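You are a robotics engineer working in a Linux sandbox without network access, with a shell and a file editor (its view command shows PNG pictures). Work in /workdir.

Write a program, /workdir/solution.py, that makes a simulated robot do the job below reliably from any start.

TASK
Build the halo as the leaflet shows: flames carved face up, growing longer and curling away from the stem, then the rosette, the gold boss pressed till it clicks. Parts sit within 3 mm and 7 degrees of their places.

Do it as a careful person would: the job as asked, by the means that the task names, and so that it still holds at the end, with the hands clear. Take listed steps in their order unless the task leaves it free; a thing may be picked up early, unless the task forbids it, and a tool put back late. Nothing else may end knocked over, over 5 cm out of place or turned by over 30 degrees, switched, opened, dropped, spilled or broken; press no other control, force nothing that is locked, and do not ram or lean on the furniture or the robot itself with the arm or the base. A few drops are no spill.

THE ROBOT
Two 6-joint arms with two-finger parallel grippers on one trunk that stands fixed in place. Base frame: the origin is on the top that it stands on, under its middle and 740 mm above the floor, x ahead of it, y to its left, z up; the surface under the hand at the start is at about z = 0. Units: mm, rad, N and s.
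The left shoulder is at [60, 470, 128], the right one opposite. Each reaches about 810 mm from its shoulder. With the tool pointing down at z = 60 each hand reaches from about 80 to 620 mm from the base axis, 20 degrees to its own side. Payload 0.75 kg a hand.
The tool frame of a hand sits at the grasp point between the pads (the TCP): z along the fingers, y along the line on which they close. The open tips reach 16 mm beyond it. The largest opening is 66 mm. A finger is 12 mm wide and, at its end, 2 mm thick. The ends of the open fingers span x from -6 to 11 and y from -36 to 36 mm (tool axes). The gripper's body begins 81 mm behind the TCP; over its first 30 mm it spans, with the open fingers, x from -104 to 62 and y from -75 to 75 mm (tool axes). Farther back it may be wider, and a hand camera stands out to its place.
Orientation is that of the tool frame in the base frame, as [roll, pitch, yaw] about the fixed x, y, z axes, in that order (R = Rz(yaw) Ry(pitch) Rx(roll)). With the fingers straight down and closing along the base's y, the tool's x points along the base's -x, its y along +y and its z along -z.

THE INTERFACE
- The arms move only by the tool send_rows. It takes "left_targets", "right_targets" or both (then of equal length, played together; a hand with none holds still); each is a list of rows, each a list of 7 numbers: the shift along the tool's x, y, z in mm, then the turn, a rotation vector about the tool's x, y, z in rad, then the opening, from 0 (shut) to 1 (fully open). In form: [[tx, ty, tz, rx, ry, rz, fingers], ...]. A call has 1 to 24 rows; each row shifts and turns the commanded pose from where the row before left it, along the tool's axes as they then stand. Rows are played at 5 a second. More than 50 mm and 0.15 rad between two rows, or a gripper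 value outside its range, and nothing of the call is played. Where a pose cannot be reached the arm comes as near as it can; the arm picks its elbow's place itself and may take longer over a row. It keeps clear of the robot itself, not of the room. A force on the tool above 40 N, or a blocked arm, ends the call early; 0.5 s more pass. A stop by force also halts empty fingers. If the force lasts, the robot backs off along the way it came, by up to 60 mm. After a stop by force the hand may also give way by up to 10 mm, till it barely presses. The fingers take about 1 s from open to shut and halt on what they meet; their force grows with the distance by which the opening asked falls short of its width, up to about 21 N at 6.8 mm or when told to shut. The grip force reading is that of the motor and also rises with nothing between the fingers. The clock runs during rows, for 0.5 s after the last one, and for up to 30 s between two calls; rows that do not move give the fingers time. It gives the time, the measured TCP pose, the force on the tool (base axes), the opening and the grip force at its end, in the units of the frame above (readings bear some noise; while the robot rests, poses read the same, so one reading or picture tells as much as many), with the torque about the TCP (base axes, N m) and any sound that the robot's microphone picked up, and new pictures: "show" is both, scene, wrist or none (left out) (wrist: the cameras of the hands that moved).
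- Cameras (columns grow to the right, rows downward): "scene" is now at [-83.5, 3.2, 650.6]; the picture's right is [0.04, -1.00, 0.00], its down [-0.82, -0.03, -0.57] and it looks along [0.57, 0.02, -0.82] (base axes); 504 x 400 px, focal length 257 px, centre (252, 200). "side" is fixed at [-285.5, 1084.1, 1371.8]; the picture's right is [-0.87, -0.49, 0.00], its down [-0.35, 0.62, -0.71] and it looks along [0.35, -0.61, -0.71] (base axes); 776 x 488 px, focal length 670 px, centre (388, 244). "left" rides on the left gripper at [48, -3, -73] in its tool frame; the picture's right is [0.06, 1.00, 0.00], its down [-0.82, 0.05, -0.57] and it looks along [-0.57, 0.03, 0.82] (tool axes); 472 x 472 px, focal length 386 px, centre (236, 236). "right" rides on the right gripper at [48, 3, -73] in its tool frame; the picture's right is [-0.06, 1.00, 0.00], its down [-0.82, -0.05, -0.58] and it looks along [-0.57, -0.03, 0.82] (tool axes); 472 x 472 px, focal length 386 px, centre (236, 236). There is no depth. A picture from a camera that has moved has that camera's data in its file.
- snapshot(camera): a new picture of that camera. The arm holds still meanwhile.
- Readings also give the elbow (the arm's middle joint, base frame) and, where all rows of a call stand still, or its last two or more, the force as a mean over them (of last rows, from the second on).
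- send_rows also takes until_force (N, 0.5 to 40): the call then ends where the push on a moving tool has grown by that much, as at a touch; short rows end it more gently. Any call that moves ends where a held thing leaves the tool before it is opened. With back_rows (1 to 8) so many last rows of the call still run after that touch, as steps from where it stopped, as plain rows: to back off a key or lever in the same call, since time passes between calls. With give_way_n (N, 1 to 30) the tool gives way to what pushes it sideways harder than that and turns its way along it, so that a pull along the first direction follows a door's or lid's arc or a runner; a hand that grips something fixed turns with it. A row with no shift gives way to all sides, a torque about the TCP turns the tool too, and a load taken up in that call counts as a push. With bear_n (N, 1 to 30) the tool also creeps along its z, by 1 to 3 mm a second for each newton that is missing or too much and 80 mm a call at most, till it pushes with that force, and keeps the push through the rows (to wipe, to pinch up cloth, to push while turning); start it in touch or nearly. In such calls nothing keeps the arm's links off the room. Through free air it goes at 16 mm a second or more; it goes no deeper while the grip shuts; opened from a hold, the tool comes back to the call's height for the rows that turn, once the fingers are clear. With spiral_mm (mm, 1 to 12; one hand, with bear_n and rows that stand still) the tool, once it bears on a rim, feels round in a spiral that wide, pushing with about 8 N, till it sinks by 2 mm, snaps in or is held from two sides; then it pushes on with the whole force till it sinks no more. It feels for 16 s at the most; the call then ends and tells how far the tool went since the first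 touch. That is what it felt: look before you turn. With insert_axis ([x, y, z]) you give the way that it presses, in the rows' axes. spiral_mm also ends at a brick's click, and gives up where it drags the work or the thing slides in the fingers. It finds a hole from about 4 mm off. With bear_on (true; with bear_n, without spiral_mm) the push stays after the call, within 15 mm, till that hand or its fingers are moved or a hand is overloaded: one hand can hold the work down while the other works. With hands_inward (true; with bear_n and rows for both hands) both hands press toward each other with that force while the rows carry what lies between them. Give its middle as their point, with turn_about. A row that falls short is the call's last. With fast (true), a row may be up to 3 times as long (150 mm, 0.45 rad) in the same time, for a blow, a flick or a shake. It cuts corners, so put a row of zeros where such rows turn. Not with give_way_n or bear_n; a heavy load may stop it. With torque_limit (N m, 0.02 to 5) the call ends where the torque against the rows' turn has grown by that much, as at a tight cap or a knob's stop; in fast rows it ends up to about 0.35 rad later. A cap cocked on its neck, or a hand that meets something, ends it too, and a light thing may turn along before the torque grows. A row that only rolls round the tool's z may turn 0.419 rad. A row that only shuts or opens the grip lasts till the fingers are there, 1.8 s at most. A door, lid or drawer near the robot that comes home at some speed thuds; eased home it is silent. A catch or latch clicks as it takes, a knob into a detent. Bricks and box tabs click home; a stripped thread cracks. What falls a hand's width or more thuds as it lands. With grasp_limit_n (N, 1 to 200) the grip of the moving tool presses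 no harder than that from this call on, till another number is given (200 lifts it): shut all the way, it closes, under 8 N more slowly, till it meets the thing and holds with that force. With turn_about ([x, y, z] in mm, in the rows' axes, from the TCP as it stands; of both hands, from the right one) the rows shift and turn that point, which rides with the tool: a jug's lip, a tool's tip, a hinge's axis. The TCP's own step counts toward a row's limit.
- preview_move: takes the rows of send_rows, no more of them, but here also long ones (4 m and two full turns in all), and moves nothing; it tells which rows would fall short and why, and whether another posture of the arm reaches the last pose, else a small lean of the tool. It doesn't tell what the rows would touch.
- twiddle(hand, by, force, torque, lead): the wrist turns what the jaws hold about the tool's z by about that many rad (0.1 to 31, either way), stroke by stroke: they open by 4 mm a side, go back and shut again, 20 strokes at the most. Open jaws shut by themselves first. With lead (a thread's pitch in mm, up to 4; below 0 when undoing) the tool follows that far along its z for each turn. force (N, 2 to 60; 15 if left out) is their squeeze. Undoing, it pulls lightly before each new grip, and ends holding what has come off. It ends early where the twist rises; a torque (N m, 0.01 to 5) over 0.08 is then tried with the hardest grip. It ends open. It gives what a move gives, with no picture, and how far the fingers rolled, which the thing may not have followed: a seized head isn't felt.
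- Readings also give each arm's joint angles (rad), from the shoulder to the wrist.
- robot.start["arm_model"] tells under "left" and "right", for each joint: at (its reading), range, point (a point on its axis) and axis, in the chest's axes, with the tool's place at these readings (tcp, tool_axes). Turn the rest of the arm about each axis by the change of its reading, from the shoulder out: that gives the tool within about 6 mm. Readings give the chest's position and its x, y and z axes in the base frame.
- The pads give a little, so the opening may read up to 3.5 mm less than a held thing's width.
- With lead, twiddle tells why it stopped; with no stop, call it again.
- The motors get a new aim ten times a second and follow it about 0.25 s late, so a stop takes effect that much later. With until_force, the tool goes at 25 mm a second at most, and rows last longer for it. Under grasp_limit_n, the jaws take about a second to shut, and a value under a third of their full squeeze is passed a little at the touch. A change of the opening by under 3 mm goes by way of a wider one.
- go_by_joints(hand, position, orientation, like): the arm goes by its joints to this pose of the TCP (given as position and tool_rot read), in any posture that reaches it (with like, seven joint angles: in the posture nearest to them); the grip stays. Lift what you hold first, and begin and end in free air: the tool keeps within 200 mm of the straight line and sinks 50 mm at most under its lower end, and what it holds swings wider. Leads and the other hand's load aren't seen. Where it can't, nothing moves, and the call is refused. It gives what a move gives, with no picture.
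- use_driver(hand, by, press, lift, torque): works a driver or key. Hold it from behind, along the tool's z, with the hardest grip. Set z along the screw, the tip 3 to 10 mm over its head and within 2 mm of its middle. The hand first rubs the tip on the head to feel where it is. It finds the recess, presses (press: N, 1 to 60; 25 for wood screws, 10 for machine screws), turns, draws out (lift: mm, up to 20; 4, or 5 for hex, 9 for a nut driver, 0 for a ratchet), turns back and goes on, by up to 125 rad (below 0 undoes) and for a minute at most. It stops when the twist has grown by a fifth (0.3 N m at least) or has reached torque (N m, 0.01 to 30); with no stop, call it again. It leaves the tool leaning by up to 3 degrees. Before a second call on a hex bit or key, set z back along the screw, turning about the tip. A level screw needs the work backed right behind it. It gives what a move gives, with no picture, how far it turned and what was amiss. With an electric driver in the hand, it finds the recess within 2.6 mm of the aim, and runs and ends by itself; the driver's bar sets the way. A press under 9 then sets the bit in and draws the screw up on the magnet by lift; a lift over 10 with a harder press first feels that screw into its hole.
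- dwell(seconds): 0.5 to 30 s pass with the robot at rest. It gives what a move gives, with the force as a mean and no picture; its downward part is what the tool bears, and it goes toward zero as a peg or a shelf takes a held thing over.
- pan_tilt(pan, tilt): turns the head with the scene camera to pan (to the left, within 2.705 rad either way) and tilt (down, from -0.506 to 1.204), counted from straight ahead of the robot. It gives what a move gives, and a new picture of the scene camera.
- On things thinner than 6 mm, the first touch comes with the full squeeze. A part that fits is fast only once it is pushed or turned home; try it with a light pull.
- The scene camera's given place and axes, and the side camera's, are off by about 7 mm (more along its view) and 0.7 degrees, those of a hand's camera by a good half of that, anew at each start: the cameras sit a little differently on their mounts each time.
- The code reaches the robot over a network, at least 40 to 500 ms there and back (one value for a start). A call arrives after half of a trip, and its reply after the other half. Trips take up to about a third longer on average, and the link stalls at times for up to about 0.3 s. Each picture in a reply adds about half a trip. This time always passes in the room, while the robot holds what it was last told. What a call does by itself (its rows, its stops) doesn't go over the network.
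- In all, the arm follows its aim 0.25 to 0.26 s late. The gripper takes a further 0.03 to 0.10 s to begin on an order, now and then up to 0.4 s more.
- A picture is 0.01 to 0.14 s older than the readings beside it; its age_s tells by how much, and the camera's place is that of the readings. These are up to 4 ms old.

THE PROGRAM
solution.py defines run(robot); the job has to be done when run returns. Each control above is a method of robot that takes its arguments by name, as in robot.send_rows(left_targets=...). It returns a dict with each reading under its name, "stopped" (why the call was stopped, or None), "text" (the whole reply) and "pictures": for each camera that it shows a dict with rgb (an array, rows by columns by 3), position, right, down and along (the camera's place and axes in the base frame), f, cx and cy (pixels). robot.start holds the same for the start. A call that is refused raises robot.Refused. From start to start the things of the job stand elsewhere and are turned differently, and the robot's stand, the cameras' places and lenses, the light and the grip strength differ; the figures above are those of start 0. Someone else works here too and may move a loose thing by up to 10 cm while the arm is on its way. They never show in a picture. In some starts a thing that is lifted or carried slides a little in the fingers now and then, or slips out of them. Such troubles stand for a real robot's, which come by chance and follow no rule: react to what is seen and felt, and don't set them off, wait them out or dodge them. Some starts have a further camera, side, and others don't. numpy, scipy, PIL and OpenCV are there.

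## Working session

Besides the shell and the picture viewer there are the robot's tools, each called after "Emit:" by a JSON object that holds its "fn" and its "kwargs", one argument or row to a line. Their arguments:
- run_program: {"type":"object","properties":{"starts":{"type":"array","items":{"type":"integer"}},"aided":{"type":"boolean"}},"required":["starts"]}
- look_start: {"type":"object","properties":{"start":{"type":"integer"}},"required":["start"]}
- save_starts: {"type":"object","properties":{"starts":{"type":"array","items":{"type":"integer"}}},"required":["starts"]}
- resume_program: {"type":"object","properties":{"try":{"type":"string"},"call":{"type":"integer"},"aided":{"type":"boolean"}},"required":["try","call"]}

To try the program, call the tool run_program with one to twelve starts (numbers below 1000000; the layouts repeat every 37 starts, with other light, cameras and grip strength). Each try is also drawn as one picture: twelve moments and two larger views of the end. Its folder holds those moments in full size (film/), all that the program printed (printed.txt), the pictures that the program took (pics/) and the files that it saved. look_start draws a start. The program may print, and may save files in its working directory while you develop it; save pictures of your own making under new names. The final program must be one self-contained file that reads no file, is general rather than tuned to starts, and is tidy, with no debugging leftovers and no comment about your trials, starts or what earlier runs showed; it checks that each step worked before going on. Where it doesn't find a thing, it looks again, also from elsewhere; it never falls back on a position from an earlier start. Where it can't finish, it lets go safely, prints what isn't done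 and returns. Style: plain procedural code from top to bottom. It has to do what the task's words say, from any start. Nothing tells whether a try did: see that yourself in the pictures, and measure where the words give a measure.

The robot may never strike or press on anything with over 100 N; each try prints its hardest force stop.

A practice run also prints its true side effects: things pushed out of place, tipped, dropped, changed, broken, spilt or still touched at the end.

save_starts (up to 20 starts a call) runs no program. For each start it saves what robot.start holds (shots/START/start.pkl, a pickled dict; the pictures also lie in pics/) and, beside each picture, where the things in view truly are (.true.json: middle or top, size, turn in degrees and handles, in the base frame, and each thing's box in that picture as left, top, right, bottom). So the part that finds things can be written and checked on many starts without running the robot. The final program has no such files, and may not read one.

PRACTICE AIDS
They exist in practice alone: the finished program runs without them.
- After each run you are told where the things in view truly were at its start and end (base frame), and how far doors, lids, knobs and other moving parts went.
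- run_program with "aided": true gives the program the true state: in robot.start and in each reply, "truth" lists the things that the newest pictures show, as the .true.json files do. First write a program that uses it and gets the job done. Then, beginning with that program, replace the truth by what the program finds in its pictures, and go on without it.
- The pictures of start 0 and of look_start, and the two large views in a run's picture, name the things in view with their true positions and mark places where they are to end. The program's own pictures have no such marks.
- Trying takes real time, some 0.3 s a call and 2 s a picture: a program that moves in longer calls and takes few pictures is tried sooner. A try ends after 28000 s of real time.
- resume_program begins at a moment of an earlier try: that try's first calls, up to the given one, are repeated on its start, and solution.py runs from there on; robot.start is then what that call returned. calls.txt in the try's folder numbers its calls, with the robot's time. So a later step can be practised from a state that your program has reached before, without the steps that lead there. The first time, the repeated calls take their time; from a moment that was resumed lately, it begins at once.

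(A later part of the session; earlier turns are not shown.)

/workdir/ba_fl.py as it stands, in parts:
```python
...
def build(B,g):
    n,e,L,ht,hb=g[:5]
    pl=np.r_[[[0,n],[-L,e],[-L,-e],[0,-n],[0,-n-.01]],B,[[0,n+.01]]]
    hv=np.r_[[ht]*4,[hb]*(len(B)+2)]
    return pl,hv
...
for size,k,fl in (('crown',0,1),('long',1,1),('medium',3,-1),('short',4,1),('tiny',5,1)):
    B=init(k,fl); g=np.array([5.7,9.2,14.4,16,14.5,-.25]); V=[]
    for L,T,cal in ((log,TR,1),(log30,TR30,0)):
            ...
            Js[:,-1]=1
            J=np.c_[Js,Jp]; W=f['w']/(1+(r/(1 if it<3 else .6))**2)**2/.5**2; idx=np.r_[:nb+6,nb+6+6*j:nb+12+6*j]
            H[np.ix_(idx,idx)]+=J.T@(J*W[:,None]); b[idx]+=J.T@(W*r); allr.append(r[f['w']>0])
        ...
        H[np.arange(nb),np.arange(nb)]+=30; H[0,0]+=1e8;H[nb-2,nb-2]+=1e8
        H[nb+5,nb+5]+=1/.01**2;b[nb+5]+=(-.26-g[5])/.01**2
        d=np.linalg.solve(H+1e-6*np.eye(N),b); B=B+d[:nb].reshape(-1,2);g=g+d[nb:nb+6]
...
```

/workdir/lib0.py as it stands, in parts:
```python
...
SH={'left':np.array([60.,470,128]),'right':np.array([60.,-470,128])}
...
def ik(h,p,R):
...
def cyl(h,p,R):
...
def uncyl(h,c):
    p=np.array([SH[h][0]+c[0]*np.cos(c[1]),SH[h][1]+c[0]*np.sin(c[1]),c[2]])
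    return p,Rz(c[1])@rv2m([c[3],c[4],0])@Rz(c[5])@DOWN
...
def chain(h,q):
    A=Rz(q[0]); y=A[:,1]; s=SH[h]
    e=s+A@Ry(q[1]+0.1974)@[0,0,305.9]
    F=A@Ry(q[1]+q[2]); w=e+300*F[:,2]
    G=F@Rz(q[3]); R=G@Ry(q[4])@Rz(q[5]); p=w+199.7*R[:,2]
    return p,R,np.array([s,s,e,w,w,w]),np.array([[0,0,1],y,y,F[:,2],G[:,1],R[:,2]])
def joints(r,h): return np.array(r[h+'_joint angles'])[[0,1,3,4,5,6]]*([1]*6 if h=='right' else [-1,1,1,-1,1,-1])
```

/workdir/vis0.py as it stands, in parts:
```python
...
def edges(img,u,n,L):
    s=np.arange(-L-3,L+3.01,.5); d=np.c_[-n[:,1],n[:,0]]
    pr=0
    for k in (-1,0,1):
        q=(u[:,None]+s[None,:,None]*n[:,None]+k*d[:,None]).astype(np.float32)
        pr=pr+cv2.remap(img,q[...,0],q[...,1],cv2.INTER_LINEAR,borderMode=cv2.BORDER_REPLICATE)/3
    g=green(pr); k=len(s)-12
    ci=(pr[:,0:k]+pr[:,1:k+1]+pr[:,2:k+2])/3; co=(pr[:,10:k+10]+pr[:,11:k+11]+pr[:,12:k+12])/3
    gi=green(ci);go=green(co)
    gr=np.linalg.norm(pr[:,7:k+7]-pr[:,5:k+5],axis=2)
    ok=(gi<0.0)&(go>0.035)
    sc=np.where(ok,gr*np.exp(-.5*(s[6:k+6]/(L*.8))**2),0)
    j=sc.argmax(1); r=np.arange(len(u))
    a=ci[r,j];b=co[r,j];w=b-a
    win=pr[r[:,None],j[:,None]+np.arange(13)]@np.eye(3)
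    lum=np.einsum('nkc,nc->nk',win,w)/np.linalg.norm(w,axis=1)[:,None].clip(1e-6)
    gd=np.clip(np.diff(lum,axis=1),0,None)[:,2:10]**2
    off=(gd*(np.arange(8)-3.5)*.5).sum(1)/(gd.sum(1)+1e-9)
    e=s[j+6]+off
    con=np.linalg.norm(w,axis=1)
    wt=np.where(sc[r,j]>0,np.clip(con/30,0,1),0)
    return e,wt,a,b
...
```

View /workdir/v/a.png

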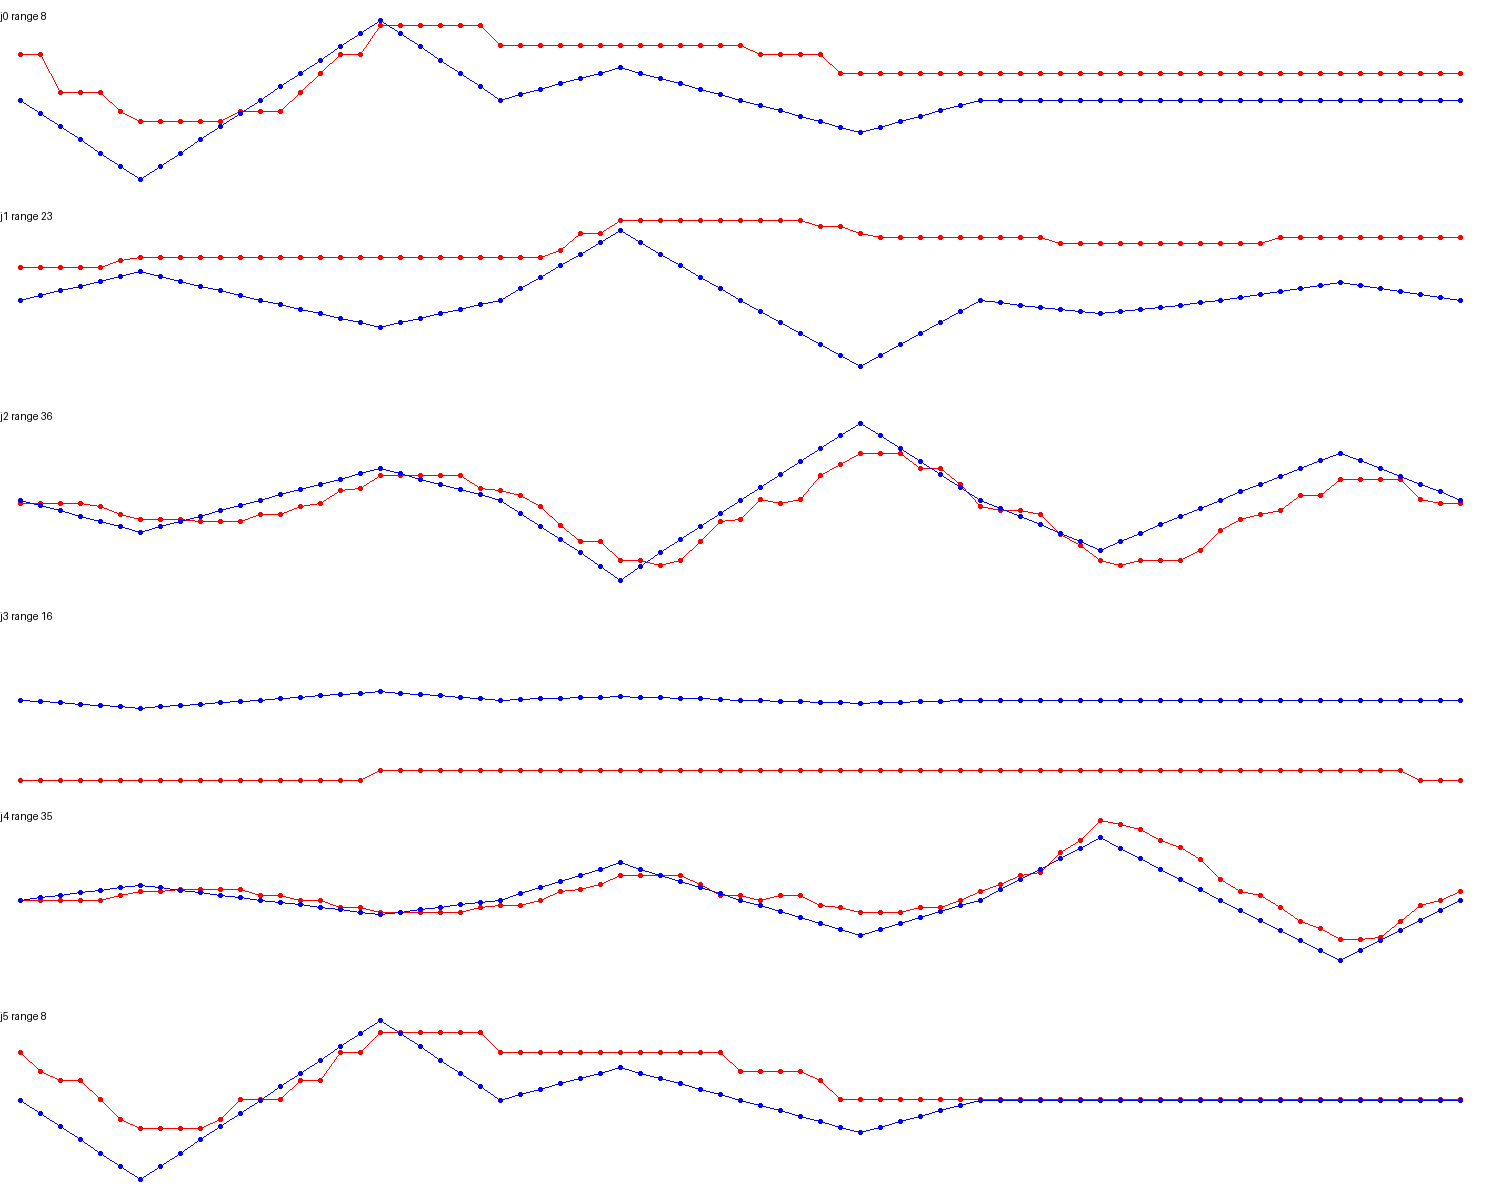

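```bash
cd /workdir; cat > t9.py <<'E'
from lib0 import *
def grav(h,q):
    p,R,pt,ax=chain(h,q); s,e,w=pt[0],pt[2],pt[3]
    ms=[((s+e)/2,0.8,1),((e+w)/2,0.8,2),(w+90*R[:,2],0.9,5)]
    return np.array([sum(ax[j]@np.cross((c-pt[j])/1000,[0,0,-9.8*m]) for c,m,k in ms if k>=j) for j in range(6)])
for run in ('004_start30','005_start24'):
  log=pickle.load(open(f'runs/{run}/log.pkl','rb'))
  for h in SH:
    E=[];D=[];G=[];prev=None
    for r in log:
        if r['hand']!=h: continue
        q=joints(r,h);qc=ik(h,*r['cmd'])
        if prev is not None and r['tag'][:4] not in('step','fing'):
            c0=cyl(h,*prev);c1=cyl(h,*r['cmd']); qb=ik(h,*uncyl(h,c1+(c0-c1)*.15))
            if qb is not None: E.append(q-qc);D.append(qc-qb);G.append(grav(h,q))
        prev=r['cmd']
    E=np.array(E)*1000;D=np.array(D);G=np.array(G)
    print(run,h)
    for j in range(6):
        o=[]
        for s in(1,-1):
            k=D[:,j]*s>0.008
            if j in(1,2,3,4):
                A=np.c_[np.ones(k.sum()),G[k,j]];x=np.linalg.lstsq(A,E[k,j],rcond=None)[0];o.append(f'{x} sd {np.std(E[k,j]-A@x):.1f}')
            else:o.append(f'{E[k,j].mean():.1f} sd {E[k,j].std():.1f}')
        print('  ',j,o,'G',G[:,j].min().round(2),G[:,j].max().round(2))
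E
python3 t9.py
python3 - <<'E'
s=open('/workdir/vis0.py').read()
s=s.replace("    e=s[j+6]+off\n","    e=s[j+6]+off+0.34*(b.sum(1)-a.sum(1))/(b.sum(1)+a.sum(1)+1e-6)-0.05\n")
open('/workdir/vis0.py','w').write(s)
s=open('/workdir/ba_fl.py').read()
s=s.replace("-.26-g[5]","0-g[5]").replace("g=np.array([5.7,9.2,14.4,16,14.5,-.25])","g=np.array([5.7,9.2,14.4,16,14,0])")
s=s.replace("""    pl=np.r_[[[0,n],[-L,e],[-L,-e],[0,-n],[0,-n-.01]],B,[[0,n+.01]]]
    hv=np.r_[[ht]*4,[hb]*(len(B)+2)]""","""    pl=np.r_[[[0,n],[-L,e],[-L,-e],[0,-n],[0,-16]],B,[[0,16]]]
    hv=np.r_[[ht]*4,[(ht+hb)/2],[hb]*(len(B)),[(ht+hb)/2]]""")
s=s.replace("W=f['w']/(1+","W=f['w']*np.where((abs(P[:,0])<.01)&(P[:,2]>10),.03,1)/(1+")
open('/workdir/ba_fl.py','w').write(s)
E
python3 ba_fl.py | cut -c1-100
```

```text
004_start30 left
   0 ['-2.3 sd 0.9', '3.3 sd 2.4'] G 0.0 0.0
   1 ['[-7.65  1.3 ] sd 4.1', '[5.67 2.98] sd 3.1'] G 2.18 9.02
   2 ['[-13.2   2.3] sd 2.2', '[20.94 -4.78] sd 2.4'] G 2.86 3.84
   3 ['[   -2.83 -1852.56] sd 0.6', '[ 38.21 -72.94] sd 8.7'] G -0.01 0.29
   4 ['[ 2.08 13.49] sd 4.3', '[  6.63 -27.05] sd 3.2'] G -0.25 0.32
   5 ['-6.2 sd 3.3', '-10.5 sd 10.7'] G -0.0 0.0
004_start30 right
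   0 ['0.1 sd 0.8', '4.6 sd 3.1'] G 0.0 0.0
   1 ['[-10.75   1.56] sd 1.9', '[2.63 2.99] sd 2.2'] G 2.51 8.4
   2 ['[-2.56 -2.17] sd 3.0', '[-2.56  2.1 ] sd 3.1'] G 2.91 4.02
   3 ['[-3.99 16.79] sd 6.1', '[-8.56 18.25] sd 6.8'] G -0.25 0.37
   4 ['[-1.23 -5.93] sd 2.6', '[7.86 3.48] sd 2.8'] G -0.24 0.32
   5 ['-0.8 sd 4.2', '9.4 sd 6.3'] G -0.0 0.0
005_start24 left
   0 ['-1.9 sd 4.3', '1.8 sd 1.3'] G 0.0 0.0
   1 ['[-7.97  1.21] sd 3.8', '[5.46 3.23] sd 3.4'] G 0.24 9.27
   2 ['[11.66 -4.72] sd 5.7', '[34.3  -7.14] sd 7.3'] G 2.76 3.9
   3 ['[ 6.59 -6.12] sd 8.2', '[  7.63 -21.87] sd 8.5'] G -0.24 0.32
   4 ['[-2.91 16.66] sd 4.5', '[1.01 6.16] sd 4.2'] G -0.25 0.28
   5 ['-6.0 sd 5.0', '2.2 sd 5.2'] G -0.0 0.0
005_start24 right
   0 ['0.2 sd 2.8', '5.4 sd 2.2'] G 0.0 0.0
   1 ['[-16.96   3.17] sd 3.7', '[5.12 3.64] sd 2.1'] G 2.56 9.44
   2 ['[-7.48 -1.84] sd 7.2', '[ 35.88 -10.9 ] sd 9.7'] G 2.9 3.88
   3 ['[-11.77   4.93] sd 5.4', '[-11.79  12.4 ] sd 5.8'] G -0.22 0.34
   4 ['[ 1.85 -1.7 ] sd 6.4', '[ 8.18 -8.18] sd 4.3'] G -0.25 0.3
   5 ['-3.2 sd 4.3', '4.6 sd 5.3'] G -0.0 0.0
crown 36 [ 5.78  9.25 14.42 15.77 13.38 -0.  ] [94.87 40.6 ] med 0.14831481820878833 [0.13, 0.13, 0.
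long 36 [ 5.67  9.17 14.16 15.98 13.56  0.  ] [81.42 44.7 ] med 0.1567677545387508 [0.18, 0.15, 0.13
medium 33 [ 5.66  9.12 13.98 15.79 13.42  0.  ] [68.91 40.85] med 0.14420657273508627 [0.19, 0.13, 0
short 29 [ 5.73  9.27 14.25 16.16 13.69 -0.  ] [58.5  40.07] med 0.15952531996322497 [0.17, 0.12, 0.
tiny 24 [ 5.66  9.19 14.18 16.09 13.63 -0.  ] [47.29 39.84] med 0.15500468055066913 [0.13, 0.14, 0.1
```

```bash
cd /workdir; ls; cat lib0.py; cat vis0.py
```

```text
ba_disc.py
ba_fl.py
cal24_left.pkl
cal24_right.pkl
disc.pkl
exp1.py
exp2.py
fits24.pkl
fl_init.py
flames.pkl
kin0.py
lib0.py
ml.py
mont.py
orth.pkl
pics
runs
shots
solution.py
start0
t1.py
t2.py
t3.py
t4.py
t5.py
t6.py
t7.py
t8.py
t9.py
v
vis0.py
import numpy as np, pickle
from scipy.spatial.transform import Rotation as Rot
np.set_printoptions(precision=2,suppress=True,linewidth=170)
SH={'left':np.array([60.,470,128]),'right':np.array([60.,-470,128])}
def rv2m(v): return Rot.from_rotvec(v).as_matrix()
def m2rv(R): return Rot.from_matrix(R).as_rotvec()
def Rz(a): return rv2m([0,0,a])
def Ry(a): return rv2m([0,a,0])
def wrap(a): return (a+np.pi)%(2*np.pi)-np.pi
DOWN=np.diag([-1.,1,-1])
def pose(r,h):
    return np.array(r[h+'_position'],float), Rot.from_euler('xyz',r[h+'_tool_rot']).as_matrix()
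def down(yaw,tilt=0):
    return Rz(yaw)@DOWN@Ry(tilt)
def ik(h,p,R):
    w=p-199.7*R[:,2]-SH[h]
    az=np.arctan2(w[1],w[0]); r=np.hypot(w[0],w[1]); d=np.hypot(r,w[2])
    a,b=305.9,300.
    c=(d*d-a*a-b*b)/(2*a*b)
    if abs(c)>1: return None
    e=np.arccos(c)
    up=np.arctan2(r,w[2])-np.arctan2(b*np.sin(e),a+b*np.cos(e))
    M=(Rz(az)@Ry(up+e)).T@R
    q5=np.arccos(np.clip(M[2,2],-1,1)); q4=np.arctan2(M[1,2],M[0,2]); q6=np.arctan2(M[2,1],-M[2,0])
    return np.array([az,up-0.1974,e+0.1974,q4,q5,q6])
LO=np.array([-3.05,-1.815,0.35,-1.5,0.15,-3.054]);HI=np.array([3.05,1.2217,3.1,1.5,2.199,3.054])
def margin(h,p,R):
    q=ik(h,p,R)
    if q is None: return -1
    return min((q-LO).min(),(HI-q).min())
def cyl(h,p,R):
    d=p-SH[h]; az=np.arctan2(d[1],d[0])
    Q=Rz(-az)@R@DOWN
    z=Q[:,2]; ax=np.cross([0,0,1],z); s=np.linalg.norm(ax)
    lean=ax/s*np.arctan2(s,z[2]) if s>1e-9 else np.zeros(3)
    Y=rv2m(-lean)@Q
    roll=np.arctan2(Y[1,0],Y[0,0])
    q=ik(h,p,R)
    if q is not None: roll=-q[5]+wrap(roll+q[5])
    return np.array([np.hypot(d[0],d[1]),az,p[2],lean[0],lean[1],roll])
def uncyl(h,c):
    p=np.array([SH[h][0]+c[0]*np.cos(c[1]),SH[h][1]+c[0]*np.sin(c[1]),c[2]])
    return p,Rz(c[1])@rv2m([c[3],c[4],0])@Rz(c[5])@DOWN
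class Bot:
    def __init__(s,robot):
        s.robot=robot; s.last=robot.start; s.cmd={h:pose(s.last,h) for h in SH}; s.g={h:1. for h in SH}; s.log=[]
    def send(s,h,poses,g=None,show='none',still=2,tag='',**kw):
        if g is not None: s.g[h]=g
        p0,R0=s.cmd[h]; rows=[]
        for p,R in poses:
            rows.append([float(x) for x in list(R0.T@(p-p0))+list(m2rv(R0.T@R))+[s.g[h]]]); p0,R0=p,R
        rows+=[[0]*6+[s.g[h]]]*still
        while rows:
            r=s.robot.send_rows(**{h+'_targets':rows[:24]},show=show if len(rows)<=24 else 'none',**kw); rows=rows[24:]
            if r['stopped'] or 'out of reach' in r['text']:
                print('STOP',r['stopped'],[l for l in r['text'].split('\n') if 'reach' in l]); p0,R0=pose(r,h); break
        s.cmd[h]=(p0,R0); s.last=r
        r['hand']=h; r['cmd']=(p0,R0); r['tag']=tag; s.log.append(r)
        pm,Rm=pose(r,h)
        print(len(s.log)-1,tag,h,p0.round(1),'err',(pm-p0).round(1),np.degrees(m2rv(Rm@R0.T)).round(2),r[h+'_wrist_force'],r[h+'_opening'],r['time'])
        return r
    def go(s,h,p,R,step=35,**kw):
        p=np.array(p,float)
        c0=cyl(h,*s.cmd[h]);c1=cyl(h,p,R); d=c1-c0
        n=int(max(1,np.ceil(np.linalg.norm([d[0],d[1]*max(c0[0],c1[0]),d[2]])/step),np.ceil((abs(d[1]+d[5])+np.hypot(d[3],d[4]))/0.135)))
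        return s.send(h,[uncyl(h,c0+d*(i+1)/n) for i in range(n)],**kw)
    def lookpose(s,c,yaw,d,tilt,ray=-0.57):
        R=down(yaw,tilt)
        along=R@np.array([ray,0,np.sqrt(1-ray*ray)]); cam=np.array(c,float)-along*d
        return cam-R@np.array([48,0,-73.]),R
    def save(s): pickle.dump(s.log,open('log.pkl','wb'))
def Rx(a): return rv2m([a,0,0])
def chain(h,q):
    A=Rz(q[0]); y=A[:,1]; s=SH[h]
    e=s+A@Ry(q[1]+0.1974)@[0,0,305.9]
    F=A@Ry(q[1]+q[2]); w=e+300*F[:,2]
    G=F@Rz(q[3]); R=G@Ry(q[4])@Rz(q[5]); p=w+199.7*R[:,2]
    return p,R,np.array([s,s,e,w,w,w]),np.array([[0,0,1],y,y,F[:,2],G[:,1],R[:,2]])
def joints(r,h): return np.array(r[h+'_joint angles'])[[0,1,3,4,5,6]]*([1]*6 if h=='right' else [-1,1,1,-1,1,-1])
import numpy as np, cv2, pickle
from lib0 import *
def prism(poly,h,step=1.5,z0=0.):
    poly=np.asarray(poly,float); nxt=np.roll(poly,-1,0)
    P=[];T=[];info=[]
    for i,(a,b) in enumerate(zip(poly,nxt)):
        L=np.linalg.norm(b-a); n=max(1,int(round(L/step))); t=(b-a)/L
        for k in range(n):
            f=(k+.5)/n; q=a+(b-a)*f
            for z in (z0,h):
                P.append([q[0],q[1],z]);T.append([t[0],t[1],0]);info.append((i,f,(z-z0)/(h-z0)))
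        u=a-poly[i-1]; u/=np.linalg.norm(u)
        if u[0]*t[1]-u[1]*t[0]>0.3:
            n=int((h-z0)/step)
            for k in range(1,n):
                P.append([a[0],a[1],z0+(h-z0)*k/n]);T.append([0,0,1]);info.append((i,0,k/n))
    return dict(poly=poly,h=h,z0=z0,P=np.array(P),T=np.array(T,float),info=np.array(info),hv=np.full(len(poly),h))
def proj(K,X):
    return np.stack([K[0]*X[...,0]/X[...,2]+K[1],K[0]*X[...,1]/X[...,2]+K[2]],-1)
def mask_of(m,R,t,K,shape,ss=2):
    M=np.zeros((shape[0]*ss,shape[1]*ss),np.uint8)
    pl=m['poly']; lv=[]
    for z in (np.full(len(pl),m['z0']),m['hv']):
        X=np.c_[pl,z]@R.T+t
        X[:,2]=np.maximum(X[:,2],5)
        u=np.round(((proj(K,X)+.5)*ss-.5)*16).astype(np.int32); lv.append(u)
        cv2.fillPoly(M,[u],1,shift=4)
    Q=np.stack([lv[0],np.roll(lv[0],-1,0),np.roll(lv[1],-1,0),lv[1]],1)
    for q in Q: cv2.fillConvexPoly(M,q,1,shift=4)
    return M
def at(M,u,ss=1,out=0):
    i=np.round((u+.5)*ss-.5).astype(int)
    ok=(i[...,0]>=0)&(i[...,1]>=0)&(i[...,0]<M.shape[1])&(i[...,1]<M.shape[0])
    return np.where(ok,M[np.clip(i[...,1],0,M.shape[0]-1),np.clip(i[...,0],0,M.shape[1]-1)],out)
def contour(m,R,t,K,shape):
    X=m['P']@R.T+t; u=proj(K,X); d=proj(K,X+0.1*m['T']@R.T)-u
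    ln=np.linalg.norm(d,axis=1); d/=ln[:,None]+1e-12; n=np.c_[d[:,1],-d[:,0]]
    M=mask_of(m,R,t,K,shape)
    a=at(M,u+1.0*n,2,1);b=at(M,u-1.0*n,2,1)
    n=np.where((a>b)[:,None],-n,n)
    ok=(a!=b)&(at(M,u+3*n,2,1)==0)&(at(M,u-2.5*n,2,0)==1)&(ln>0.3*0.1*K[0]/X[:,2])&(X[:,2]>5)
    ok&=(u>4).all(1)&(u[:,0]<shape[1]-5)&(u[:,1]<shape[0]-5)
    return np.flatnonzero(ok),u[ok],n[ok]
def green(c): return (c[...,1]-c[...,0])/(c[...,1]+c[...,0]+12)
def edges(img,u,n,L):
    s=np.arange(-L-3,L+3.01,.5); d=np.c_[-n[:,1],n[:,0]]
    pr=0
    for k in (-1,0,1):
        q=(u[:,None]+s[None,:,None]*n[:,None]+k*d[:,None]).astype(np.float32)
        pr=pr+cv2.remap(img,q[...,0],q[...,1],cv2.INTER_LINEAR,borderMode=cv2.BORDER_REPLICATE)/3
    g=green(pr); k=len(s)-12
    ci=(pr[:,0:k]+pr[:,1:k+1]+pr[:,2:k+2])/3; co=(pr[:,10:k+10]+pr[:,11:k+11]+pr[:,12:k+12])/3
    gi=green(ci);go=green(co)
    gr=np.linalg.norm(pr[:,7:k+7]-pr[:,5:k+5],axis=2)
    ok=(gi<0.0)&(go>0.035)
    sc=np.where(ok,gr*np.exp(-.5*(s[6:k+6]/(L*.8))**2),0)
    j=sc.argmax(1); r=np.arange(len(u))
    a=ci[r,j];b=co[r,j];w=b-a
    win=pr[r[:,None],j[:,None]+np.arange(13)]@np.eye(3)
    lum=np.einsum('nkc,nc->nk',win,w)/np.linalg.norm(w,axis=1)[:,None].clip(1e-6)
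    gd=np.clip(np.diff(lum,axis=1),0,None)[:,2:10]**2
    off=(gd*(np.arange(8)-3.5)*.5).sum(1)/(gd.sum(1)+1e-9)
    e=s[j+6]+off+0.34*(b.sum(1)-a.sum(1))/(b.sum(1)+a.sum(1)+1e-6)-0.05
    con=np.linalg.norm(w,axis=1)
    wt=np.where(sc[r,j]>0,np.clip(con/30,0,1),0)
    return e,wt,a,b
def jac(K,X,n,c):
    g=np.c_[n[:,0]*K[0]/X[:,2],n[:,1]*K[0]/X[:,2],-K[0]*(n[:,0]*X[:,0]+n[:,1]*X[:,1])/X[:,2]**2]
    return np.c_[g,np.cross(X-c,g)]
def fit(img,m,R,t,K,Ls=(14,10,6,4,3,2,2),sig=(30,0.1),hide=None):
    R0,t0=R.copy(),t.copy()
    for L in Ls:
        i,u,n=contour(m,R,t,K,img.shape)
        e,w,a,b=edges(img,u,n,L)
        if hide is not None: w=w*(at(hide,u)==0)
        q=u+e[:,None]*n
        for it in range(4):
            X=m['P'][i]@R.T+t; r=((q-proj(K,X))*n).sum(1)
            J=jac(K,X,n,t); sc=max(L/4,.4)/(1+it/2)+.15; W=w/(1+(r/sc)**2)**2/ (0.5**2)
            pri=np.diag(1/np.repeat(sig,3)**2); x=np.r_[t-t0,m2rv(R@R0.T)]
            H=J.T@(J*W[:,None])+pri
            dx=np.linalg.solve(H,J.T@(W*r)-pri@x)
            t=t+dx[:3];R=rv2m(dx[3:])@R
    return dict(R=R,t=t,i=i,q=q,n=n,w=w,r=r,H=H,u=u)
def cam(pic):
    return np.array([pic['right'],pic['down'],pic['along']]).T,np.array(pic['position']),(pic['f'],pic['cx']-.5,pic['cy']-.5)
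def draw(img,f,sc=3):
    o=cv2.resize(img.astype(np.uint8),None,fx=sc,fy=sc,interpolation=cv2.INTER_CUBIC)
    for q,w,r,n in zip(f['q'],f['w'],f['r'],f['n']):
        p=((q-r*n if w>0 else q)+.5)*sc-.5
        if w>0: cv2.circle(o,(int(round(p[0])),int(round(p[1]))),1,(0,255,255) if abs(r)<.6 else (255,0,255),-1)
    return o
def fingers(img):
    g=cv2.GaussianBlur(img,(0,0),2)
    m=((abs(green(g))<0.045)&(g.max(2)<70)).astype(np.uint8)
    m=cv2.morphologyEx(m,cv2.MORPH_OPEN,np.ones((9,9)))
    n,lab,st,_=cv2.connectedComponentsWithStats(m)
    keep=[k for k in range(1,n) if st[k,4]>3000 and (st[k,0]==0 or st[k,0]+st[k,2]==img.shape[1])]
    return cv2.dilate(np.isin(lab,keep).astype(np.uint8),np.ones((13,13)))
def disc_poly(p):
    a,th,m,b,d,s1,y1,s2,y2,s3,y3,s4,y4=p[:13]; th=np.radians(th)
    pts=[]
    for k in range(-4,5):
        c,s=np.cos(k*th),np.sin(k*th); Q=np.array([[c,-s],[s,c]])
        for q in [(a,-a*np.tan(th/2)),(a,-m),(a-d,-b),(a-d,b),(a,m)]: pts.append(Q@q)
    pts.append(Q@(a,p[13])); pts[0]=pts[-1]*[1,-1]
    st=[(-y1,s1),(-y2,s2),(-y3,s3),(-y4,s4)]
    pts+=st+[(x,-y) for x,y in st[::-1]]
    return np.array(pts)
DP=[66,33.5,6,9.2,13.8,20,64,18,76,10,94,10,116,20]
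def coarse(img,m,R,t,K,hide,rng=40,angles=(0,),scales=(1,)):
    g=green(cv2.GaussianBlur(img,(0,0),1))
    s=np.clip(-g/0.04+0.3,-1,1).astype(np.float32); s[hide>0]=0
    sp=cv2.copyMakeBorder(s,rng,rng,rng,rng,cv2.BORDER_CONSTANT,value=0)
    best=None
    c=np.r_[m['poly'].mean(0),m['h']]
    for a in angles:
      for sc in scales:
        R1=R@Rz(a); t1=(R@c+t)*sc-R1@c
        M=mask_of(m,R1,t1,K,img.shape,1)
        ring=cv2.dilate(M,np.ones((15,15)))-M; inner=M-cv2.erode(M,np.ones((15,15)))
        T=inner.astype(np.float32)-ring
        sco=cv2.matchTemplate(sp,T,cv2.TM_CCORR)/(inner.sum()+ring.sum())
        _,v,_,loc=cv2.minMaxLoc(sco)
        if best is None or v>best[0]:
            X=R1@c+t1; d=(np.array(loc)-rng)/K[0]*X[2]
            best=(v,R1,t1+[d[0],d[1],0])
    return best
```

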